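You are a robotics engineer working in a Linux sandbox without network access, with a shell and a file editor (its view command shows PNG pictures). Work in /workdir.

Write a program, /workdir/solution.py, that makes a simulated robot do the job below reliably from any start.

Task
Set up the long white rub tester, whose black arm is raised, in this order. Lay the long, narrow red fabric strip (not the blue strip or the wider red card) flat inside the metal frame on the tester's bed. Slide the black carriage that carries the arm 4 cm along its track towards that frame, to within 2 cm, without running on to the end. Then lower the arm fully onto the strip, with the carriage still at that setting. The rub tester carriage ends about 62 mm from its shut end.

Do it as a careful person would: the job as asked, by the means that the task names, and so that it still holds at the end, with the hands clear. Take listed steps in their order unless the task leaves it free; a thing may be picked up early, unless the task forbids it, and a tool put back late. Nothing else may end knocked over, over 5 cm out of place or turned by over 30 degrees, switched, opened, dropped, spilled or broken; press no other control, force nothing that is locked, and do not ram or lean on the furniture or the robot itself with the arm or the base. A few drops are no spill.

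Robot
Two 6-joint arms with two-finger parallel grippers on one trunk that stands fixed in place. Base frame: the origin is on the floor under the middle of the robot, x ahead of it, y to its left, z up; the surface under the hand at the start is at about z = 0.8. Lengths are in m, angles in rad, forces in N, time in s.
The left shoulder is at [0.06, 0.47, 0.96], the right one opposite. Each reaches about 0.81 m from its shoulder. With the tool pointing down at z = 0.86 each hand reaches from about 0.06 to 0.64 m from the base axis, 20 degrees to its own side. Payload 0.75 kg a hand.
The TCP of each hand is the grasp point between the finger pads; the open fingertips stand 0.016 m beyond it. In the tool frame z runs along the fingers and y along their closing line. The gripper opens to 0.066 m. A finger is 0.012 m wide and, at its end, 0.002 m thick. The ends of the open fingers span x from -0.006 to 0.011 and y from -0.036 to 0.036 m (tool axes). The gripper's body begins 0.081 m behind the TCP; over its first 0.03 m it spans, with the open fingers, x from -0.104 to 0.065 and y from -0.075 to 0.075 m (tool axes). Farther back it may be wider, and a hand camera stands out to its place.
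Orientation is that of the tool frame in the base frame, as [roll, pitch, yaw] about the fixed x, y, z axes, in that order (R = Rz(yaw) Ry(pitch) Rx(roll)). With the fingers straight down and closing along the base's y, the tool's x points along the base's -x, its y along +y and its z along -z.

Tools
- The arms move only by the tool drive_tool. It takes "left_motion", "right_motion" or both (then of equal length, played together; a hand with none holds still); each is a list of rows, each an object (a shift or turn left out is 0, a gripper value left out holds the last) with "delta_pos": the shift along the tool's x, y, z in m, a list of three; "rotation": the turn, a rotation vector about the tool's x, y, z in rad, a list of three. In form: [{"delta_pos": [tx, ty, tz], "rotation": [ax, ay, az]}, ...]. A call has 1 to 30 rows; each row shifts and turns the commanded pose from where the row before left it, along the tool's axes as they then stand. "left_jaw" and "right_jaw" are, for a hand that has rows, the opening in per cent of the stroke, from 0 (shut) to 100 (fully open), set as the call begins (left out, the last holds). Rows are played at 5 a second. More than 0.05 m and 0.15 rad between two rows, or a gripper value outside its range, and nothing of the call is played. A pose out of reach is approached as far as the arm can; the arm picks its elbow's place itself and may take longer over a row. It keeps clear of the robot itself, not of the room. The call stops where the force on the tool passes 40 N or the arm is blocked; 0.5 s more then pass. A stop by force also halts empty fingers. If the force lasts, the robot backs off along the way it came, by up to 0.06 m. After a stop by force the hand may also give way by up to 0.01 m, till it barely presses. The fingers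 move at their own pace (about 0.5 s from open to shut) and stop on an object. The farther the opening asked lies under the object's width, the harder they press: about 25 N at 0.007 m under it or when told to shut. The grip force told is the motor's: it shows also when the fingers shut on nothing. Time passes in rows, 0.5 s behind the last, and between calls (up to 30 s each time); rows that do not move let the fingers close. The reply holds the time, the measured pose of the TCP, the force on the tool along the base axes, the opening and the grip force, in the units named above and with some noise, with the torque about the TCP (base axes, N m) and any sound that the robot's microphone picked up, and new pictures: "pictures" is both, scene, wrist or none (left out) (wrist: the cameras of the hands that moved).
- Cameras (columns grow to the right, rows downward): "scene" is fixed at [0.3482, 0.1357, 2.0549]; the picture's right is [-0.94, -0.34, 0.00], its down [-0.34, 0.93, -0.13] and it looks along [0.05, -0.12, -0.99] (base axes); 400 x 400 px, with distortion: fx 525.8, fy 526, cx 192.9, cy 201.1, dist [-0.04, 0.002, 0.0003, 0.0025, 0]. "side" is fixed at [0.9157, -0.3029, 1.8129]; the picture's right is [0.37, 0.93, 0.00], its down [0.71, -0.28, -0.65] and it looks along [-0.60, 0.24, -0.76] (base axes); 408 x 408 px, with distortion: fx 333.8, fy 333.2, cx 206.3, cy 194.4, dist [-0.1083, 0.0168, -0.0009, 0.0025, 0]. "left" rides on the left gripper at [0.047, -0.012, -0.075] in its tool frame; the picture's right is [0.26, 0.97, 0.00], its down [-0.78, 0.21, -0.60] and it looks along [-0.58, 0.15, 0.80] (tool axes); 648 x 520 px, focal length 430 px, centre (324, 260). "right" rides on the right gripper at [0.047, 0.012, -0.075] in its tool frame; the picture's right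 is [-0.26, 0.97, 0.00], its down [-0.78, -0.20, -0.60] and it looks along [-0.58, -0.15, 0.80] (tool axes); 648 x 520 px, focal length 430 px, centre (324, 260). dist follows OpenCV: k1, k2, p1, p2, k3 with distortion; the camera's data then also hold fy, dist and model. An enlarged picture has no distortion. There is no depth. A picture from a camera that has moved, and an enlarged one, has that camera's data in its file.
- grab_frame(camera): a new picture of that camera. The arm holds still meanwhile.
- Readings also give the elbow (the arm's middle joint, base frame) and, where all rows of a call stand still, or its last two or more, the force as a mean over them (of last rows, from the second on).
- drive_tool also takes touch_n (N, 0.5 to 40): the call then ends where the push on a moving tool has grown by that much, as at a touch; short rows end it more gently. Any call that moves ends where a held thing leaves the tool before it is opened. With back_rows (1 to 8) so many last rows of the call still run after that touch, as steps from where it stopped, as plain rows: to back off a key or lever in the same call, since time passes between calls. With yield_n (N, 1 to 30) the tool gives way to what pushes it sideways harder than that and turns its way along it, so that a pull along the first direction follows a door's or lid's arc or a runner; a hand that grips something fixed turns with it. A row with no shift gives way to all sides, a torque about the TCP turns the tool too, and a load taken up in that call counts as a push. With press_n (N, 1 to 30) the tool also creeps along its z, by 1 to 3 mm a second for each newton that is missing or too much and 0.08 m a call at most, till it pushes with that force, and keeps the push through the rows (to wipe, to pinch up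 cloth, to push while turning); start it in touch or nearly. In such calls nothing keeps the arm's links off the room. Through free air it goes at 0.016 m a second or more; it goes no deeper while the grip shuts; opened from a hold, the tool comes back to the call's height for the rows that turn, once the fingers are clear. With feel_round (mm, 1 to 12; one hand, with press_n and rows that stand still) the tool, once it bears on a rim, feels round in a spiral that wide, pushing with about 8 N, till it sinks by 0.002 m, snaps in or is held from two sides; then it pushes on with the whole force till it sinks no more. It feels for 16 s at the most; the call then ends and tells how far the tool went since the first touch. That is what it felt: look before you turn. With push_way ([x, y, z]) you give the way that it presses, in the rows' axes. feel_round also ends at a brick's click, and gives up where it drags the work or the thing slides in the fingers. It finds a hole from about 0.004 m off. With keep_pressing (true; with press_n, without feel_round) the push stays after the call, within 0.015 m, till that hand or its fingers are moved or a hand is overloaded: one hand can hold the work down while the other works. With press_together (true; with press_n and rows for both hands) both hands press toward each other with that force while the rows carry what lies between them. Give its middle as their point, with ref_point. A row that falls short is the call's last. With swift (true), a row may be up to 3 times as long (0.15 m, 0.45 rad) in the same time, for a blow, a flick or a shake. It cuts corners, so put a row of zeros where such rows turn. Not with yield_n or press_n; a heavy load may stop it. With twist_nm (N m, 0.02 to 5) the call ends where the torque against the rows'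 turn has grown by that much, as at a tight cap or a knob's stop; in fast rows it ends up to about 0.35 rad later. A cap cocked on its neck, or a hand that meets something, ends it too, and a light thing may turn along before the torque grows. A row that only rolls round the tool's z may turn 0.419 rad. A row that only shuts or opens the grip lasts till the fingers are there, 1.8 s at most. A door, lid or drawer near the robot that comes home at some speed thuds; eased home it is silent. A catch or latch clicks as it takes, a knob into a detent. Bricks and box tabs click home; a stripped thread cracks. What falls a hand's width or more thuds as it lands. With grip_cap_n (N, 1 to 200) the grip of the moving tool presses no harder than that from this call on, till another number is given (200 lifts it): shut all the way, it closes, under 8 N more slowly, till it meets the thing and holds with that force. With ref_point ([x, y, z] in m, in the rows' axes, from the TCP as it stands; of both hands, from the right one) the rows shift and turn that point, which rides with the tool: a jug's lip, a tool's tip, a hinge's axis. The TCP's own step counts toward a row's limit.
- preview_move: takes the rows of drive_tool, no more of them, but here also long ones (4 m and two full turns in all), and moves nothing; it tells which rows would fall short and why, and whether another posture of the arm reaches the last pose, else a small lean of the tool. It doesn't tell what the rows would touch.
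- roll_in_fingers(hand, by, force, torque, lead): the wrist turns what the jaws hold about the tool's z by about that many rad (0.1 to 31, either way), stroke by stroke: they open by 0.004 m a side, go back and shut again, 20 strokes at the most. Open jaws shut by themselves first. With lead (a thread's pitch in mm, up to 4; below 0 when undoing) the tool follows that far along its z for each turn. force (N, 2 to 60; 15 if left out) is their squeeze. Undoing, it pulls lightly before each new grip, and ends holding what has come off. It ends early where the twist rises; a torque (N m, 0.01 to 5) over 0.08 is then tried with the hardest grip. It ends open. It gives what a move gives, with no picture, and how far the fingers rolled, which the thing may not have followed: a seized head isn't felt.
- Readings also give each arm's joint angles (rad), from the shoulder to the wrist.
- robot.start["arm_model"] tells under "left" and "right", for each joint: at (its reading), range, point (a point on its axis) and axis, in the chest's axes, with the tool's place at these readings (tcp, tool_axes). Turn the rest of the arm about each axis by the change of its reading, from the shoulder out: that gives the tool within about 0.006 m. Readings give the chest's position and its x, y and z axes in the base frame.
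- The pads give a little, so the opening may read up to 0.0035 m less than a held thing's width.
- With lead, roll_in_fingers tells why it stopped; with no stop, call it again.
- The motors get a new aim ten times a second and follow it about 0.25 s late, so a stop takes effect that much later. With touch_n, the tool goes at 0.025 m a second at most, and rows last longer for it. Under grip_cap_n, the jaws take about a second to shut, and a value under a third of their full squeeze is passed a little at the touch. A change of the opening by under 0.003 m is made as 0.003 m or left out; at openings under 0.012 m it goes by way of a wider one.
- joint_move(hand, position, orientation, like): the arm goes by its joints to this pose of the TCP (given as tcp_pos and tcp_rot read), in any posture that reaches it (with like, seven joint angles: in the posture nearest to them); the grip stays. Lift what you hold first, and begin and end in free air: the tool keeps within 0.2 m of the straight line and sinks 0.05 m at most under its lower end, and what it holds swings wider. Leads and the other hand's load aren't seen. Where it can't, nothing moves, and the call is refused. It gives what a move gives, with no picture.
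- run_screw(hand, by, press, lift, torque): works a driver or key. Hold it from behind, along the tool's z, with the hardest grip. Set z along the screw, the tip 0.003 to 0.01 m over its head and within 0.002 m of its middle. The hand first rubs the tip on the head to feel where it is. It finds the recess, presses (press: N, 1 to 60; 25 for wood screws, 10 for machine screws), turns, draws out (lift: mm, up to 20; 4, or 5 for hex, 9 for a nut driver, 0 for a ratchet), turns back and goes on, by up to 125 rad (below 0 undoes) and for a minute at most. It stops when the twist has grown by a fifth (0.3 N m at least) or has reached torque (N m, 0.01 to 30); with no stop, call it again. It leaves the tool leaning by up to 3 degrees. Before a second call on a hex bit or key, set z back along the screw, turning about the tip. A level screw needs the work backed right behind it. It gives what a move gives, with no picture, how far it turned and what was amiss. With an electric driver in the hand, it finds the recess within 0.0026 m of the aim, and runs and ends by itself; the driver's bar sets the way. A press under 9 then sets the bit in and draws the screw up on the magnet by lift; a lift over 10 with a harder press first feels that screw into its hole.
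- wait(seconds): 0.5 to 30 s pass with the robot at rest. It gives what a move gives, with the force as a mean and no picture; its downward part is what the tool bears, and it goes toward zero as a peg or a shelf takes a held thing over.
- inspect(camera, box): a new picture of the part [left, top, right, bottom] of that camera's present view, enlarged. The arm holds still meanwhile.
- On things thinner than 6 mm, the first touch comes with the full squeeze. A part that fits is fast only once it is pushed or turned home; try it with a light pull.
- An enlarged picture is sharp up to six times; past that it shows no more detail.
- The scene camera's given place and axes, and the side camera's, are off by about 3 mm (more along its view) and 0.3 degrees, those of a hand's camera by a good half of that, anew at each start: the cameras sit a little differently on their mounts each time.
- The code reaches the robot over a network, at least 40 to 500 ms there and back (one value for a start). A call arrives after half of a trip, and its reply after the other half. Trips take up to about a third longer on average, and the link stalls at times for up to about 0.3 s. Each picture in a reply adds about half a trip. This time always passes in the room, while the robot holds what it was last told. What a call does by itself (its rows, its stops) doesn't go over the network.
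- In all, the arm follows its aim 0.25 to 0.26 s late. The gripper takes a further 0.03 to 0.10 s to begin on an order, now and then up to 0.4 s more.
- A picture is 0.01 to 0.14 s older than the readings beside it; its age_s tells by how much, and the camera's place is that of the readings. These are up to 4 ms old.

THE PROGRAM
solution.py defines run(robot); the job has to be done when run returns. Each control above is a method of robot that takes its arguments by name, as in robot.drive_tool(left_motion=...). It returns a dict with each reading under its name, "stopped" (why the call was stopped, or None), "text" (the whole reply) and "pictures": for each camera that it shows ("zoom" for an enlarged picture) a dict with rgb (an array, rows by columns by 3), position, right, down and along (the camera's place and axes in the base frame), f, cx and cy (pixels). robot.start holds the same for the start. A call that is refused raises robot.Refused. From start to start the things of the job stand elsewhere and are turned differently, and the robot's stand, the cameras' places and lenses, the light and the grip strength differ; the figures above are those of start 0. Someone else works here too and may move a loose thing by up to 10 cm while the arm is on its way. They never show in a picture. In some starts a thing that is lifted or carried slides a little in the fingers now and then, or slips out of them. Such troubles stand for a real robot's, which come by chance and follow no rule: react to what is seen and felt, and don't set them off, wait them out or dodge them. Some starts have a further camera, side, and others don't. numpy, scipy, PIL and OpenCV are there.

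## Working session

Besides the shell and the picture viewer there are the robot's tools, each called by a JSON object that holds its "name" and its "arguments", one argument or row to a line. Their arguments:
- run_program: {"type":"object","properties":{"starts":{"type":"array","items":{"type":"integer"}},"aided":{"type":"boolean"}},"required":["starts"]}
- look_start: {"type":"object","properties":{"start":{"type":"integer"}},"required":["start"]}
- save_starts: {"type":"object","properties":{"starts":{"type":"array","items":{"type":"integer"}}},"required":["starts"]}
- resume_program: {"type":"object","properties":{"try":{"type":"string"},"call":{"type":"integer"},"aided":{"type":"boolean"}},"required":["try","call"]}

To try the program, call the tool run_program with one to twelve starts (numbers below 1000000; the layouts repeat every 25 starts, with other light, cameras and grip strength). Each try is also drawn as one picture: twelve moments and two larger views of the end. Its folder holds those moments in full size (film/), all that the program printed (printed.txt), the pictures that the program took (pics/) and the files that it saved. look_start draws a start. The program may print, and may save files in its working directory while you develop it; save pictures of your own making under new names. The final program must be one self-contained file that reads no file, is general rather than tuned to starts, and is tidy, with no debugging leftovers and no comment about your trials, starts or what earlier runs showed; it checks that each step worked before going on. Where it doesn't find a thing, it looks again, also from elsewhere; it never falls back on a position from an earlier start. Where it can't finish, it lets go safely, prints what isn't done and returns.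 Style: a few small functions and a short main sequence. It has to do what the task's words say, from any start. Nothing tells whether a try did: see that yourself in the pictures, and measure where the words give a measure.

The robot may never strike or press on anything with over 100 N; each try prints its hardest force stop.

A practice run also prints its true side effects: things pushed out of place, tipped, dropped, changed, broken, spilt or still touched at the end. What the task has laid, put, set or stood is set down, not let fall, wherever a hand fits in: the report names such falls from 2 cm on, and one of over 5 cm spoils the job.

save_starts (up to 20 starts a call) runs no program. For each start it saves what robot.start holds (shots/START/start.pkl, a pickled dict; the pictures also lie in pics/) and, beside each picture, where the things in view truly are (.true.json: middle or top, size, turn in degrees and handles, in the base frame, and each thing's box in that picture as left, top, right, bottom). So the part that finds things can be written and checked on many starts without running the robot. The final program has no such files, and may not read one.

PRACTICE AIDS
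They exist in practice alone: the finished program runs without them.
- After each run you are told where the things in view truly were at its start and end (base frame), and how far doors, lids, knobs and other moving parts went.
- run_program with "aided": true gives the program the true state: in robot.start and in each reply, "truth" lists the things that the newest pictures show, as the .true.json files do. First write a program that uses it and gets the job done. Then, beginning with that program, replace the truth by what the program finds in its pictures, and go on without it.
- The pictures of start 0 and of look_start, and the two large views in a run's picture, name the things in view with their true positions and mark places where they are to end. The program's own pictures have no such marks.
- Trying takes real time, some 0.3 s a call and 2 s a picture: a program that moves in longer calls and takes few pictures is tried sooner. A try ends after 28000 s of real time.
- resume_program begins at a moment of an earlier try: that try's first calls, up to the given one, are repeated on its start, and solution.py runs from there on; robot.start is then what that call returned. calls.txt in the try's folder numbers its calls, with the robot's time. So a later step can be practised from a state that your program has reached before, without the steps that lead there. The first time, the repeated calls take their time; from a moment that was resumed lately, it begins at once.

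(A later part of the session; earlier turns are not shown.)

```bash
cd /workdir && wc -l core.py && cat core.py
```

```text
658 core.py
"""Set up the rub tester: lay the red strip in the frame, slide the carriage, lower the arm.

Poses are 4 x 4 matrices, lengths are in metres and angles in degrees.
Tester axes: origin on the bed in the middle of the frame, x towards the carriage, z up.
Strip axes: origin in the middle of its underside, x towards its label, z up.
"""
from contextlib import suppress
from itertools import product

import cv2
import numpy as np
from scipy.ndimage import gaussian_filter1d
from scipy.optimize import least_squares
from scipy.spatial.transform import Rotation

UP = np.array([0.0, 0.0, 1.0])
BENCH, BED = 0.800, 0.862               # heights above the floor
STRIP = np.array([0.160, 0.050])        # length and width
FRAME = np.array([0.166, 0.056])        # inside length and width
CLOTH_MIDDLE = -0.010                   # the label takes up one end of the strip
SHUT_REAR, HINGE_AHEAD = 0.4446, 0.017  # carriage: x of its rear face when shut, and from there to the hinge
ROD_END, HINGE_HEIGHT, RAISED = 0.485, 0.042, 49.0
SETTING, SETTING_SLACK = 0.062, 0.020   # where the carriage is to stand, from its shut end
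FINGERTIP = np.array([0.006, 0.0, 0.016])  # lowest corner of a leaning finger, in tool axes
STROKE, WRIST, REACH = 0.066, 0.2, 0.585


class Setback(Exception):
    """A step did not work."""


# ---------------------------------------------------------------- geometry

def turn(axis, degrees):
    return Rotation.from_euler(axis, degrees, degrees=True).as_matrix()


def pose(position=(0, 0, 0), rotation=np.eye(3)):
    T = np.eye(4)
    T[:3, :3], T[:3, 3] = rotation, position
    return T


def place(T, points):
    return np.asarray(points, float) @ T[:3, :3].T + T[:3, 3]


def heading(T):
    return np.degrees(np.arctan2(T[1, 0], T[0, 0]))


def leaning(tip, yaw, lean):
    """Tool pose with the fingertips at tip, pointing down and leaning ahead along yaw."""
    return pose(tip, turn("z", yaw) @ turn("y", 180 - lean)) @ pose(-FINGERTIP)


def inside_frame(strip, clearance):
    """Whether a strip, given in tester axes, keeps this far from the frame's ends and sides."""
    corners = place(strip, [(x * STRIP[0] / 2, y * STRIP[1] / 2, 0) for x, y in product((-1, 1), repeat=2)])
    return np.all(np.abs(corners[:, :2]) < FRAME / 2 - clearance)


def over_tester(tester, point, margin=0.0):
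    x, y, _ = place(np.linalg.inv(tester), point)
    return -0.114 - margin < x < 0.495 + margin and -0.1 - margin < y < 0.04 + margin


def cramped(tester, grip):
    """Whether the tester crowds a strip on the bench, or a hand that takes it facing along the grip's x."""
    outline = place(grip, [(0.06, 0, 0), (-0.11, 0, 0), *product((0, -0.035), (-0.05, 0.05), [0])])
    return grip[2, 3] < BED - 0.02 and any(over_tester(tester, point, 0.02) for point in outline)


# ---------------------------------------------------------------- pictures

def project(picture, points):
    ray = np.asarray(points) - picture["position"]
    depth = np.maximum(ray @ picture["along"], 1e-3)
    x, y = ray @ picture["right"] / depth, ray @ picture["down"] / depth
    k1, k2, p1, p2, k3 = picture.get("dist", (0,) * 5)
    r = x * x + y * y
    x, y = x * k + 2 * p1 * x * y + p2 * (r + 2 * x * x), y * k + p1 * (r + 2 * y * y) + 2 * p2 * x * y
    return np.stack([picture["cx"] + picture["f"] * x, picture["cy"] + picture.get("fy", picture["f"]) * y], -1)


def sample(picture, points):
    """The colours at a grid of points; NaN where the picture ends."""
    pixels = np.float32(np.clip(project(picture, points), -9, 9999))
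    return cv2.remap(np.float32(picture["rgb"]), pixels, None, cv2.INTER_LINEAR, borderValue=(np.nan,) * 3)


def patch(picture, T, xs, ys, z):
    """The picture laid flat on the plane at height z of the axes T: a row for each y."""
    x, y = np.meshgrid(xs, ys)
    return sample(picture, place(T, np.dstack([x, y, np.full_like(x, z)])))


def grab(robot, camera):
    return robot.grab_frame(camera=camera)["pictures"][camera]


def enlarge(robot, camera, picture, point, radius=0.13):
    """A new, enlarged picture of what lies within radius of a point that the camera's picture shows."""
    size = np.array(picture["rgb"].shape[1::-1])
    half = min(radius * picture["f"] / np.linalg.norm(point - picture["position"]), size.min() / 2)
    middle = np.clip(project(picture, point), half, size - half)
    box = [int(side) for side in (*(middle - half), *(middle + half))]
    return robot.inspect(camera=camera, box=box)["pictures"]["zoom"]


def redness(rgb):
    return np.clip((rgb[..., 0] - rgb[..., 1:].max(-1)) / (rgb[..., 0] + 20), 0, 1)


# ---------------------------------------------------------------- fitting outlines
# A detector scores a colour profile that runs outwards across an edge; over 1 counts as found.

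FINE = 4             # profile samples per pixel
MARGIN = 10 * FINE   # samples at each end of a profile that only feed the filters


def slope(profile, pixels):
    return np.nan_to_num(gaussian_filter1d(profile, pixels * FINE, order=1) * FINE)


def cloth_edge(rgb):
    return -slope(np.maximum(rgb[:, 0] - rgb[:, 1:].max(1), 0), 1) / 4


def bed_edge(rgb):
    return -slope(rgb[:, 0], 1) / 15


def rim_edge(rgb):
    """The last sharp rise to the bare bed, where the rim hides its own shadow."""
    light = np.log(rgb.mean(1) + 10)
    rise = (slope(light, 0.7) - slope(light, 2.5)) / 0.01
    rise[:MARGIN] = rise[-MARGIN:] = 0
    peak = (rise > max(1, 0.4 * rise.max())) & (rise >= np.roll(rise, 1)) & (rise > np.roll(rise, -1))
    return peak * np.arange(len(rise))


def rim_tint(rgb):
    """The step from bluish metal to the bed's warmer white, which shadows do not change."""
    tint = np.log((rgb[:, 2] + 10) / (rgb[:, 0] + 10))
    return -slope(np.minimum(tint, np.fmin.reduce(tint) + 0.15), 1.2) / 0.006


def edge(detector, start, end, z, pieces):
    """An edge in short pieces (detector, middle, direction); the outside lies to its right."""
    start, end = np.array([*start, z]), np.array([*end, z])
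    return [(detector, start + (end - start) * (i + 0.5) / pieces, (end - start) / pieces) for i in range(pieces)]


def rectangle(detector, x0, x1, y, z):
    corners = [(x0, -y), (x1, -y), (x1, y), (x0, y), (x0, -y)]
    return sum((edge(detector, a, b, z, n) for a, b, n in zip(corners, corners[1:], (8, 4, 8, 4))), [])


CLOTH = rectangle(cloth_edge, CLOTH_MIDDLE - 0.069, CLOTH_MIDDLE + 0.069, 0.024, 0.006)
RIM = rectangle(rim_tint, -0.088, 0.088, 0.033, 0.002)
RIM_CLOSE_UP = (edge(rim_tint, (0.09, -0.028), (0.09, 0.028), 0.003, 5)
                + edge(rim_edge, (-0.085, -0.033), (0.085, -0.033), 0.003, 10)
                + edge(rim_edge, (0.085, 0.033), (-0.085, 0.033), 0.003, 10))
BED_SIDES = (edge(bed_edge, (0.3, 0.039), (-0.1, 0.039), -0.004, 16)
             + edge(bed_edge, (-0.1, -0.099), (0.16, -0.099), -0.004, 13))

# Stages of a fit: which edges to look for, and how far from where they are expected.
STRIP_FIT = [(CLOTH, reach) for reach in (0.036, 0.012, 0.004, 0.002)]
FRAME_ROUGHLY = [(BED_SIDES, 0.03), (BED_SIDES + RIM, 0.025), (BED_SIDES + RIM, 0.012)]
FRAME_FROM_AFAR = FRAME_ROUGHLY + [(RIM, reach) for reach in (0.008, 0.004, 0.002)]
FRAME_FROM_NEAR = FRAME_ROUGHLY + [(BED_SIDES + RIM_CLOSE_UP, 0.003), (RIM_CLOSE_UP, 0.002)]

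# How far a guess may be off: turns about x, y, z in rad, then shifts along them.
FLAT = np.array([0, 0, 0.05, 0.02, 0.02, 0])
LOOSE = np.array([0.05, 0.05, 0.05, 0.012, 0.012, 0.008])
CLOSE = np.array([0.015, 0.015, 0.03, 0.005, 0.005, 0.003])


def trace(picture, T, edges, reach):
    """For each piece of edge found near its expected place: its middle, direction and line of sight."""
    found = []
    for detector, middle, piece in edges:
        out = np.cross(piece, UP) / np.linalg.norm(piece)
        a, b, c = project(picture, place(T, [middle, middle + 0.001 * out, middle + 0.01 * piece]))
        pixels_per_mm = abs(np.linalg.det([b - a, c - a])) / (np.linalg.norm(c - a) + 1e-9)
        step = 0.001 / FINE / np.clip(pixels_per_mm, 0.1, 10)
        count = max(int(reach / step), 2 * FINE) + MARGIN
        offsets = np.arange(-count, count + 1) * step
        grid = middle + np.linspace(-0.4, 0.4, 15)[:, None, None] * piece + offsets[:, None] * out
        score = detector(sample(picture, place(T, grid)).mean(0))
        score[:MARGIN] = score[-MARGIN:] = 0
        if score.max() > 1:
            ray = place(T, middle + offsets[score.argmax()] * out) - picture["position"]
            found.append((middle, piece, ray / np.linalg.norm(ray)))
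    return np.reshape(found, (-1, 3, 3))


def fit(picture, guess, stages, spread):
    """The pose near guess whose edges match the picture; None unless both long sides and an end do."""
    def moved(x):
        return pose(guess[:3, 3] + x[3:] * spread[3:],
                    Rotation.from_rotvec(x[:3] * spread[:3]).as_matrix() @ guess[:3, :3])

    def pixels_off(x):
        T = moved(x)
        normal = np.cross(place(T, found[:, 0]) - picture["position"], found[:, 1] @ T[:3, :3].T)
        return np.sum(normal * found[:, 2], 1) / np.linalg.norm(normal, axis=1) * picture["f"]

    x = np.zeros(6)
    for edges, reach in stages:
        found = trace(picture, moved(x), edges, reach)
        x = least_squares(lambda x: np.r_[np.arcsinh(pixels_off(x) / (1 + 300 * reach)), 0.5 * x], x).x
    along = np.sign(found[np.abs(pixels_off(x)) < 2 + picture["f"] / 1000, 1, 0])
    return moved(x) if np.abs(x).max() < 5 and all(np.sum(along == way) >= 3 for way in (-1, 0, 1)) else None


def search(picture, guess, stages):
    """Fit from the guess, then from places around it: a hand's camera points some degrees from where it is read."""
    for offset in product((0, -0.02, 0.02), repeat=2):
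        found = fit(picture, pose(np.dot(offset, [picture["down"], picture["right"]])) @ guess, stages, LOOSE)
        if found is not None:
            return found
    return None


# ---------------------------------------------------------------- finding things

def fixed_cameras(robot):
    return [camera for camera in ("scene", "side") if camera in robot.start["pictures"]]


def overviews(hand):
    """Cameras with their pictures of the bench: the fixed ones, then the hand's, which is taken there."""
    for camera in fixed_cameras(hand.robot):
        yield camera, grab(hand.robot, camera)
    for ahead in (0.34, 0.48):
        hand.drive(leaning((ahead, -0.3, BENCH + 0.3), 80, 5), 0.04)
        yield hand.side, hand.look()


def guess_tester(picture):
    """Best match of a long white bed with a black end, on a darker bench."""
    cell = 0.003
    xs, ys = np.arange(-0.45, 0.65, cell), np.arange(-0.35, 0.35, cell)
    x, y = np.meshgrid(np.arange(-45, 170) * cell, np.arange(-40, 21) * cell)
    white = (x > -0.114) & (x < 0.382) & (y > -0.1) & (y < 0.04)
    template = np.float32(white - white.mean())
    matches = []
    for yaw in np.arange(50, 131, 2.0):
        axes = pose((0.55, -0.1, BED), turn("z", yaw))
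        light = np.nan_to_num(patch(picture, axes, xs, ys, 0).min(-1))
        _, score, _, (i, j) = cv2.minMaxLoc(cv2.matchTemplate(light, template, cv2.TM_CCORR))
        matches.append((score, axes @ pose((xs[i] - x[0, 0], ys[j] - y[0, 0], 0))))
    return max(matches, key=lambda match: match[0])[1]


def read_rod(picture, tester):
    """The carriage's distance from its shut end, from the length of shiny rod behind it; None if unseen."""
    xs = np.arange(ROD_END + 0.012, 0.32, -0.001)
    light = patch(picture, tester, xs, np.arange(-0.042, -0.022, 0.0005), 0.009).mean(-1)
    row = light[:, 20:45].mean(1).argmax()
    rod = light[max(row - 3, 0):row + 4].max(0)
    plate, shine = np.median(light[:, 2:8]), np.median(rod[20:45])
    unlit = rod < 0.6 * plate + 0.4 * shine
    end = 30 - unlit[29::-1].argmax()
    hidden = np.convolve(unlit[end:], np.ones(10), "valid") == 10
    if not (shine > 1.3 * plate and 2 < end < 22 and hidden.any()):
        return None
    rear = ROD_END - 0.001 * hidden.argmax()
    x, _, z = place(np.linalg.inv(tester), picture["position"])
    return SHUT_REAR - rear + max(rear - x, 0) * 0.016 / z  # a camera ahead of it sees less of the rod


class Tester:
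    """The rub tester as the fixed cameras see it, each a little elsewhere."""

    def __init__(self, hand):
        self.robot = hand.robot
        for _, picture in overviews(hand):
            guess = guess_tester(picture)
            fits = [(camera, fit(self.close_up(camera, guess), guess, FRAME_FROM_AFAR, FLAT))
                    for camera in fixed_cameras(self.robot)]
            self.views = [view for view in fits if view[1] is not None]
            if self.views:
                self.camera, self.pose = self.views[0]
                return
        raise Setback("the tester's frame is not to be seen")

    def close_up(self, camera, part):
        return enlarge(self.robot, camera, self.robot.start["pictures"][camera], part[:3, 3])

    def carriage(self):
        for camera, tester in self.views * 2:
            setting = read_rod(self.close_up(camera, tester @ pose((0.4, -0.03, 0))), tester)
            if setting is not None:
                return setting
        raise Setback("the carriage is not to be seen")

    def laid_strip(self):
        """The pose, in tester axes, of the red strip where it lies at the frame."""
        picture = self.close_up(self.camera, self.pose)
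        for yaw in (0, 180):
            strip = fit(picture, self.pose @ pose(rotation=turn("z", yaw)), STRIP_FIT[1:], FLAT)
            if strip is not None:
                return np.linalg.inv(self.pose) @ with_label_ahead(picture, strip)
        raise Setback("the strip is not at the frame")

    def arm_is_down(self):
        """Whether the black arm lies along the red strip, as far as its middle."""
        picture = self.close_up(self.camera, self.pose)
        bar = patch(picture, self.pose, np.linspace(-0.005, 0.05, 20), np.linspace(-0.003, 0.003, 3), 0.047)
        return np.mean((redness(bar) < 0.2) & (bar.max(-1) < 140)) > 0.7


def with_label_ahead(picture, strip):
    """The strip's pose, turned about the cloth's middle if the printed label shows at its other end."""
    def print_contrast(T):
        end = patch(picture, T, np.linspace(0.063, 0.077, 15), np.linspace(-0.02, 0.02, 41), 0.006)
        contrast = np.nan_to_num(np.abs(np.diff(end.min(-1), axis=0)))
        return max(contrast[12:28].mean() - np.r_[contrast[:10], contrast[30:]].mean(), 3)
    return max(strip, strip @ pose((2 * CLOTH_MIDDLE, 0, 0), turn("z", 180)), key=print_contrast)


def guess_strips(picture, tester):
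    """Poses of the red patches of the cloth's size, on the bench or on the tester."""
    cell = 0.002
    xs, ys = np.arange(0.2, 0.8, cell), np.arange(-0.6, 0.5, cell)
    for z in (BENCH, BED):
        red = np.uint8(redness(patch(picture, pose(), xs, ys, z + 0.006)) > 0.37)
        red = cv2.morphologyEx(red, cv2.MORPH_CLOSE, np.ones((13, 13), np.uint8))
        for contour in cv2.findContours(red, cv2.RETR_EXTERNAL, cv2.CHAIN_APPROX_SIMPLE)[0]:
            (i, j), (a, b), angle = cv2.minAreaRect(contour)
            middle = (xs[0] + i * cell, ys[0] + j * cell, z)
            if (0.11 < max(a, b) * cell < 0.16 and 0.03 < min(a, b) * cell < 0.06
                    and over_tester(tester.pose, middle) == (z == BED)):
                yield pose(middle, turn("z", angle + 90 * (b > a))) @ pose((-CLOTH_MIDDLE, 0, 0))


def find_strip(hand, tester):
    """The red strip's pose, from a fixed camera or else from the hand's."""
    for camera, picture in overviews(hand):
        for guess in guess_strips(picture, tester):
            close = enlarge(hand.robot, camera, picture, guess[:3, 3])
            strip = fit(close, guess, STRIP_FIT, LOOSE if camera == hand.side else FLAT)
            if strip is not None:
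                return with_label_ahead(close, strip)
            if cramped(tester.pose, guess):  # it may lean on the tester, and has to be drawn clear anyway
                return guess
    raise Setback("the red strip is not to be seen")


# ---------------------------------------------------------------- moving

class Hand:
    """One arm. Rows go on from its aim, which the soft joints trail, so both are kept."""

    def __init__(self, robot, side):
        self.robot, self.side = robot, side
        self.read(robot.start)
        self.home = self.aim = self.pose
        self.shoulder = np.array(robot.start["chest position"]) + (0.06, 0.47 if side == "left" else -0.47, 0)

    def read(self, reply):
        rotation = Rotation.from_euler("xyz", reply[self.side + "_tcp_rot"]).as_matrix()
        self.pose = pose(reply[self.side + "_tcp_pos"], rotation)
        self.width = reply[self.side + "_gripper_width"]

    def drive(self, aim, pace=0.03, opening=None):
        """Move the aim in a straight line, by pace a row; the fingers go to the opening meanwhile."""
        shift = aim[:3, 3] - self.aim[:3, 3]
        swing = Rotation.from_matrix(self.aim[:3, :3].T @ aim[:3, :3]).as_rotvec()
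        n = int(np.clip(np.ceil(max(np.linalg.norm(shift) / pace, np.linalg.norm(swing) / 0.11)), 1, 28))
        axes = [self.aim[:3, :3] @ Rotation.from_rotvec(swing * i / n).as_matrix() for i in range(n)]
        rows = [{"delta_pos": (R.T @ shift / n).tolist(), "rotation": (swing / n).tolist()} for R in axes]
        order = {self.side + "_motion": rows + [{"delta_pos": [0, 0, 0]}] * 2}
        if opening is not None:
            order[self.side + "_jaw"] = 100 * opening / STROKE
        reply = self.robot.drive_tool(**order)
        self.read(reply)
        self.aim = self.pose if reply["stopped"] or "out of reach" in reply["text"] else aim
        if reply["stopped"]:
            raise Setback(reply["stopped"])

    def settle(self, goal, tries=1, pace=0.01, lift=0.008):
        """Bring the hand itself to a goal nearby, by aiming off by the lag that it shows."""
        for _ in range(tries):
            lag = np.clip(self.aim[:3, 3] - self.pose[:3, 3], -0.012, (0.012, 0.012, lift))
            twist = Rotation.from_matrix(self.aim[:3, :3] @ self.pose[:3, :3].T).as_rotvec()
            self.drive(pose(goal[:3, 3] + lag, Rotation.from_rotvec(0.7 * twist).as_matrix() @ goal[:3, :3]), pace)
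            if np.linalg.norm(goal[:3, 3] - self.pose[:3, 3]) < 0.0015:
                break

    def shift(self, by, pace=0.01):
        self.drive(pose(by) @ self.aim, pace)

    def grip(self, opening):
        self.drive(self.aim, opening=opening)

    def look(self):
        return grab(self.robot, self.side)

    def rise(self, height):
        """Go straight up until the hand itself has nearly reached the height."""
        for _ in range(3):
            if self.pose[2, 3] < height - 0.01:
                self.shift(UP * (height - self.pose[2, 3]), 0.015)

    def park(self):
        """Rise clear of the tester, then go back to the starting pose."""
        self.rise(BED + 0.12)
        self.drive(self.home, 0.04)

    def touch_down(self):
        """Go down by steps until the hand is held up."""
        while self.pose[2, 3] - self.aim[2, 3] < 0.011 and self.aim[2, 3] > BENCH:
            self.shift(-0.005 * UP)

    def let_go(self):
        """Open the fingers; a strip between them is first lowered until it rests."""
        if abs(self.width - STRIP[1]) < 0.004:
            self.touch_down()
        self.grip(STROKE)


def insist(times, hand, step, *arguments):
    """Do a step. After each setback the hand lets go and clears away, and the step begins anew."""
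    for attempt in range(times):
        try:
            return step(hand, *arguments)
        except (Setback, hand.robot.Refused) as setback:
            for clear_away in (hand.let_go, hand.park):
                with suppress(Setback, hand.robot.Refused):
                    clear_away()
            if attempt == times - 1:
                raise Setback(setback)
            print(f"Beginning {step.__name__} again: {setback}")


# ---------------------------------------------------------------- the strip

STAND_OFF = [(-0.09, 0, 0.09), (-0.03, 0, 0.045), (-0.005, 0, 0.018)]  # fingertips on the way in
LEANS = (28, 33, 38)
SURELY_INSIDE = np.array([0.0008, 0.0014])  # a strip that rests on the rim can seem this far from it


def plan_grip(hand, strip, tester):
    """Which way round (0 or 180) and with what lean to take the strip so that the arm reaches it."""
    def strain(plan):
        yaw, lean = plan
        grip = strip @ pose(rotation=turn("z", yaw))
        wrists = [place(grip @ leaning(tip, 0, lean), (0, 0, -WRIST)) for tip in (STAND_OFF[0], (0, 0, 0))]
        stretch = max(np.linalg.norm(wrist - hand.shoulder) for wrist in wrists)
        twisted = not -80 < heading(grip) < 170
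        return 2 * twisted + cramped(tester.pose, grip) + 20 * max(stretch - REACH, 0) + lean / 100 + stretch / 10
    return min(product((0, 180), LEANS), key=strain)


def draw_clear(hand, tester, frame, strip):
    """Set the shut fingertips on a strip that lies against the tester, and slide it away."""
    x, y, _ = strip[:3, 3] + frame[:3, 3] - tester.pose[:3, 3]
    away, yaw = tester.pose[:3, 1], heading(tester.pose) - 90
    hand.drive(leaning((x, y, BED + 0.09), yaw, 25), 0.04, 0)
    hand.settle(leaning((x, y, BED) + 0.008 * away, yaw, 25), 2)
    hand.touch_down()
    hand.shift(0.07 * away, 0.006)
    hand.shift(0.04 * UP)


def close_in(hand, thing, yaw, lean, tips, first_stages, later_stages):
    """Bring the fingertips to a thing by stops, seeing it anew from each; returns its pose in the hand's readings.

    The wrist is turned a few degrees from where it is read, so the thing seems turned and drifts as the hand moves.
    """
    seen, way_round = thing, pose(rotation=turn("z", yaw))
    for tip, next_tip in zip(tips, tips[1:] + [(0, 0, 0.003)]):
        hand.settle(seen @ way_round @ leaning(tip, 0, lean), pace=0.02)
        picture = hand.look()
        seen = search(picture, seen, first_stages) if seen is thing else fit(picture, seen, later_stages, CLOSE)
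        if seen is None:
            raise Setback("the hand's camera does not find it where it was")
        step = (seen @ way_round)[:3, :3] @ np.subtract(next_tip, tip)
        seen = pose(step - seen[:3, :3] @ thing[:3, :3].T @ step) @ seen
    return seen


def sight_frame(hand, tester):
    """The frame's pose in the hand's own readings, which differ a little from the room's."""
    hand.drive(tester.pose @ leaning((-0.15, 0, 0.14), 0, LEANS[0]), 0.04, STROKE)
    tips = [(-0.15, 0, 0.09)] + STAND_OFF[1:]
    frame = close_in(hand, tester.pose, 0, LEANS[0], tips, FRAME_FROM_AFAR, FRAME_FROM_NEAR)
    hand.park()
    return frame


def held_strip(hand, expected):
    """The strip's pose in tool axes, seen between the fingers."""
    strip = None
    if abs(hand.width - STRIP[1]) < 0.006:
        strip = fit(hand.look(), hand.pose @ expected, STRIP_FIT, LOOSE)
    if strip is None:
        raise Setback("the strip is not in the fingers")
    return np.linalg.inv(hand.pose) @ strip


def pick_up(hand, strip, yaw, lean):
    """Take the strip by the middle of its long sides; returns its pose in tool axes."""
    def hand_at(tip):
        return strip @ pose(rotation=turn("z", yaw)) @ leaning(tip, 0, lean)

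    on_tester = strip[2, 3] > BED - 0.02
    hand.drive(hand_at((-0.09, 0, BED + 0.12 - strip[2, 3])), 0.04, STROKE)
    strip = close_in(hand, strip, yaw, lean, STAND_OFF, STRIP_FIT, STRIP_FIT[1:])
    if on_tester:
        hand.grip(FRAME[1] + 0.005)  # so that the fingertips land on the rim, not around it
    hand.settle(hand_at((-0.002, 0, 0.009)))
    hand.settle(hand_at((-0.002, 0, -0.001)))
    expected = np.linalg.inv(hand.pose) @ strip
    hand.grip(0)
    hand.rise(hand.pose[2, 3] + 0.025)
    return held_strip(hand, expected)


def lay_down(hand, frame, held):
    """Carry the held strip over the frame, lower it in and let go."""
    yaw = 0 if held[0, 0] < 0 else 180

    def hand_at(height):
        return frame @ pose(UP * height, turn("z", yaw)) @ np.linalg.inv(held)

    hand.rise(BED + 0.06)
    hand.drive(hand_at(0.06))
    for height in (0.035, 0.02, 0.011, 0.006):
        hand.settle(hand_at(height))
        held = held_strip(hand, held)
    hand.settle(hand_at(-0.002))
    hand.grip(STRIP[1] + 0.005)
    if hand.width > STRIP[1] + 0.004:  # otherwise the fingertips stand inside the rim
        hand.grip(STROKE)
    hand.shift(UP * 0.045, 0.005)
    hand.grip(STROKE)


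def lay_strip(hand, tester, frame):
    """Bring the strip into the frame. If it ends off the middle, the frame's pose is corrected for the next go."""
    strip = find_strip(hand, tester)
    yaw, lean = plan_grip(hand, strip, tester)
    if cramped(tester.pose, strip @ pose(rotation=turn("z", yaw))):
        draw_clear(hand, tester, frame, strip)
        raise Setback("the strip had to be drawn clear of the tester")
    lay_down(hand, frame, pick_up(hand, strip, yaw, lean))
    hand.park()
    laid = tester.laid_strip()
    if not inside_frame(laid, SURELY_INSIDE):
        twist = np.clip((heading(laid) + 90) % 180 - 90, -1.5, 1.5)
        frame[:] = frame @ pose(-0.7 * np.clip(laid[:3, 3], -0.003, 0.003), turn("z", -0.7 * twist))
        raise Setback("the strip may be resting on the frame's rim")


# ---------------------------------------------------------------- the carriage and the arm

def slide_carriage(hand, tester, axes):
    """Push the carriage's rear face with shut fingers: short at first, then by what is seen to be missing."""
    def behind(setting, back=0.0, above=0.0):
        return axes @ leaning((SHUT_REAR - setting + back, -0.005, 0.015 + above), 180, 35)

    now, push_to = tester.carriage(), SETTING - 0.016
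    for _ in range(4):
        if now > SETTING - 0.004:
            break
        hand.drive(behind(now, 0.06, 0.09), 0.04, 0)
        hand.drive(behind(now, 0.035, 0.02), 0.02)
        hand.settle(behind(now, 0.025), 2)
        hand.settle(behind((now + push_to) / 2 - 0.005), pace=0.005)
        hand.settle(behind(push_to), pace=0.005)
        hand.drive(behind(push_to, 0.05, 0.05), 0.015)
        hand.park()
        now = tester.carriage()
        push_to += min(SETTING - now, 0.025)
    if abs(now - SETTING) > SETTING_SLACK - 0.005:
        raise Setback(f"the carriage stands at {now * 1000:.0f} mm")


def on_bar(axes, setting, angle, back=0.0):
    """Tool pose that holds the arm from the side, with one finger above it and one below."""
    hinge = pose((SHUT_REAR - HINGE_AHEAD - setting, 0, HINGE_HEIGHT), turn("y", angle))
    side_on = turn("x", 18) @ turn("z", -20) @ turn("x", 90)
    return axes @ hinge @ pose((-0.27, 0, 0), side_on) @ pose((0, 0, 0.007 - back))


def guide_down(hand, tester, axes, setting):
    """Lead the held arm round its hinge until it rests, keeping the carriage at its setting."""
    across = axes[:3, 1]
    for angle in (46, 42, 37, 31, 25, 18, 11, 6, 3, 1.5, 0, -1.5, -3, -4.5):
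        goal = on_bar(axes, setting, angle)
        goal[:3, 3] += across * (across @ (hand.pose[:3, 3] - goal[:3, 3]))  # the hinge allows no sideways move
        height = hand.pose[2, 3]
        with suppress(Setback):
            hand.settle(goal, pace=0.006, lift=0.02)
            if angle in (25, 11):
                setting += np.clip(SETTING - tester.carriage(), -0.008, 0.008)
        rests = angle < 3 and height - hand.pose[2, 3] < 0.002 and hand.pose[2, 3] > goal[2, 3] + 0.003
        if rests or hand.width < 0.004:
            return


def withdraw(hand, axes):
    """Open the fingers, keep them clear above and below the arm, and draw them out sideways."""
    resting, across = hand.pose, axes[:3, 1]
    with suppress(Setback):
        hand.drive(pose(UP * 0.012) @ resting, opening=0.044)
        hand.settle(pose(UP * 0.004) @ resting, 4, lift=0.035)
    with suppress(Setback):
        hand.shift(0.05 * across + 0.024 * UP, 0.006)
    hand.shift(0.06 * across + 0.08 * UP, 0.02)


def lower_arm(hand, tester, axes):
    setting = tester.carriage()
    beside = axes @ leaning((0.285, 0.15, 0.225), -90, 30)  # by way of here the wrist stays within its range
    if not tester.arm_is_down():
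        hand.drive(beside, 0.04, STROKE)
        hand.drive(on_bar(axes, setting, RAISED, 0.11))
        hand.drive(on_bar(axes, setting, RAISED, 0.045), 0.02)
        hand.settle(on_bar(axes, setting, RAISED, 0.035), 2)
        hand.settle(on_bar(axes, setting, RAISED), 3)
        hand.grip(0)
        if 0.006 < hand.width < 0.022:
            guide_down(hand, tester, axes, setting)
        withdraw(hand, axes)
        hand.drive(beside, 0.04)
        hand.park()
    if not tester.arm_is_down():
        raise Setback("the arm is still raised")


def run(robot):
    left, right = Hand(robot, "left"), Hand(robot, "right")
    to_do = ["lay the strip in the frame", "slide the carriage", "lower the arm"]
    try:
        tester = Tester(right)
        frame = insist(3, right, sight_frame, tester)
        insist(16, right, lay_strip, tester, frame)
        to_do.pop(0)
        axes = pose(np.r_[0.6 * frame[:2, 3] + 0.4 * tester.pose[:2, 3], BED], tester.pose[:3, :3])
        insist(2, left, slide_carriage, tester, axes)
        to_do.pop(0)
        insist(3, left, lower_arm, tester, axes)
        to_do.pop(0)
        setting = tester.carriage()
        if abs(setting - SETTING) > SETTING_SLACK:
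            to_do.append("keep the carriage at its setting")
        if not inside_frame(tester.laid_strip(), -0.001):
            to_do.append("keep the strip in the frame")
        print(f"Not done: {', '.join(to_do)}." if to_do else "Done.", f"The carriage stands at {setting * 1000:.0f} mm.")
    except (Setback, robot.Refused) as setback:
        print(f"Not done: {', '.join(to_do) or 'the final check'} ({setback}).")
```

```bash
cd /workdir && grep -B12 -A8 "passed its limit" runs/033_start45/notes.txt | cut -c1-260; cat devtail.py
```

```text
12 r rise 408 t 17.5 [ 555. -147. 1003.] miss [  1.4  -2.5 -23.4] [-1.4  2.  -0. ] F [-4. -1. -7.] w 65.9 
13 r park 413 t 21.7 [ 300. -470. 1158.] miss [ 1.   0.6 -4.8] [0.1 0.7 0.5] F [ 5.  1. -2.] w 65.9 
   fit find_strip OK 24 at [ 361.3 -203.1  800. ] 90.2 moved [-1.7  0.9  0. ] [0.  0.  0.2]
16 r pick_up 513 t 26.9 [ 362. -315.  999.] miss [ 1.9 -2.6  3. ] [-0.6 -0.4 -0.2] F [-1. -1.  3.] w 65.9 
17 r close_in 478 t 29.1 [ 362. -315.  907.] miss [ 0.2  1.2 -1.1] [ 0.1 -0.2  0.3] F [ 2. -0.  6.] w 65.9 
   fit pick_up OK 24 at [ 379.5 -213.6  814.9] -93.8 moved [18.1  9.5 14.9] [ 4.4  0.6 -4. ]
19 r close_in 478 t 31.5 [ 374. -253.  869.] miss [-2.6 -2.4 -2.7] [-0.4  0.5  0.1] F [-9. -5.  3.] w 65.9 
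   fit pick_up OK 18 at [ 378.  -222.2  809.8] -94.4 moved [ 2.6 -6.1 -0.2] [-0.3  0.2 -0.6]
21 r close_in 478 t 33.6 [ 376. -233.  842.] miss [ 0.8 -0.5  0.1] [-0.3 -0.3  0.1] F [-9. -5.  4.] w 65.9 
   fit pick_up OK 17 at [ 377.3 -225.5  807.9] -94.8 moved [ 1.2 -1.8  0. ] [-0.4  0.3 -0.3]
23 r pick_up 517 t 35.4 [ 377. -232.  833.] miss [-0.7  0.8  1.6] [0.3 0.2 0. ] F [-7. -3.  5.] w 65.9 
24 r pick_up 518 t 37.0 [ 377. -232.  823.] miss [1.4 1.1 3.2] [ 0.1 -0.4  0.2] F [-9. -9. 12.] w 65.9 
25 r pick_up 520 t 38.0 [ 377. -228.  822.] miss [-0.8 -1.6  4. ] [-0.2 -0.1  0.5] F [-1.  1. -1.] w 54.3 stopped in row 1 (right hand): the force on the tool passed its limit at 40 N (the readings are from after the stop); the commanded pose is now the measur
26 r let_go 424 t 39.6 [ 376. -230.  826.] miss [0.2 0.  0.1] [ 0.1 -0.2  0.1] F [-1.  1.  2.] w 65.9 
27 r rise 408 t 43.0 [ 376. -230.  982.] miss [-1.6 -1.9 -9.7] [-0.5  1.1 -0. ] F [ 0.  2. -8.] w 65.9 
28 r park 413 t 47.3 [ 300. -470. 1158.] miss [-4.  0. -1.] [ 0.5 -0.4  0.1] F [ -9.   1. -10.] w 65.9 
   fit find_strip OK 24 at [ 359.1 -202.7  800. ] 90.5 moved [-0.6  1.1  0. ] [ 0.   0.  -0.7]
31 r pick_up 513 t 52.4 [ 360. -315.  999.] miss [ 0.1 -1.5  3.8] [ 0.  -0.7 -0.6] F [-2. -2.  5.] w 65.9 
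32 r close_in 478 t 54.6 [ 360. -315.  907.] miss [1.6 1.4 1.9] [ 0.3 -0.5 -0.1] F [ 2. -1.  7.] w 65.9 
   fit pick_up OK 24 at [ 377.2 -212.9  815. ] -93.6 moved [17.9  9.8 15. ] [ 4.3  0.4 -4.1]
34 r close_in 478 t 57.1 [ 371. -252.  870.] miss [-3.6 -2.2 -3.6] [0.  0.9 0.2] F [-10.  -5.   3.] w 65.9 


# ---- development recorder
import pickle, sys
_LOG = []; _TR = []
def _note(*a): _LOG.append(('note', a)); open('notes.txt', 'a').write(' '.join(str(x) for x in a) + '\n')
np.set_printoptions(precision=1, suppress=True, linewidth=200)
class _Proxy:
    def __init__(s, robot): s._r = robot; s.start = robot.start; s.Refused = robot.Refused
    def __getattr__(s, name):
        f = getattr(s._r, name)
        def call(**k):
            r = f(**k); _LOG.append((name, {a: b for a, b in k.items() if 'motion' not in a}, r))
            tr = r.get('truth') or []; tr = tr['things'] if isinstance(tr, dict) else tr
            if name == 'inspect' and tr: s.tr = tr; _TR[:] = tr
            return r
        return call
def _rel(A, B): return np.round((B[:3,3]-A[:3,3])*1000,1), np.round(np.degrees(Rotation.from_matrix(B[:3,:3]@A[:3,:3].T).as_rotvec()),1)
_fit = fit
def fit(picture, guess, stages, spread):
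    T = _fit(picture, guess, stages, spread)
    U = T if T is not None else guess
    n = len(trace(picture, U, *stages[-1]))
    who = sys._getframe(1).f_code.co_name
    if who in ('search', 'close_in'): who = 'pick_up' if stages[-1][0] is CLOTH else 'sight_frame'
    _LOG.append(('fit', picture, guess, U, who))
    _note('   fit', who, 'OK' if T is not None else 'FAILED', n, 'at', U[:3,3]*1000, round(heading(U),1), 'moved', *_rel(guess, U))
    return T
_drive = Hand.drive
def _d(s, aim, pace=0.03, opening=None):
    try: _drive(s, aim, pace, opening)
    finally:
        r = _LOG[-1][2]; f = sys._getframe(1); names = []
        goal = f.f_locals.get('goal', aim) if f.f_code.co_name == 'settle' else aim
        while f.f_code.co_name in ('settle', 'shift', 'grip'): f = f.f_back
        tr = r.get('truth') or []; tr = tr['things'] if isinstance(tr, dict) else tr
        _note(sum(l[0] not in ('note','fit') for l in _LOG), s.side[0], f.f_code.co_name, f.f_lineno, 't', r['t'], np.round(goal[:3,3]*1000), 'miss', *_rel(goal, s.pose), 'F', np.round(r[s.side+'_wrist_force']), 'w', round(s.width*1000,1), r['stopped'] or '',
              *[l for l in r['text'].split('\n') if 'sound' in l or 'hear' in l or 'reach' in l])
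Hand.drive = _d
_carriage = Tester.carriage
def _c(s):
    v = _carriage(s); _note('   carriage', round(v*1000,1), [t.get('now') for t in _TR if t.get('name') in ('rub tester carriage', 'rub tester arm')]); return v
Tester.carriage = _c
_run = run
def run(robot):
    try: _run(_Proxy(robot))
    finally: pickle.dump(_LOG, open('log.pkl', 'wb'))
```

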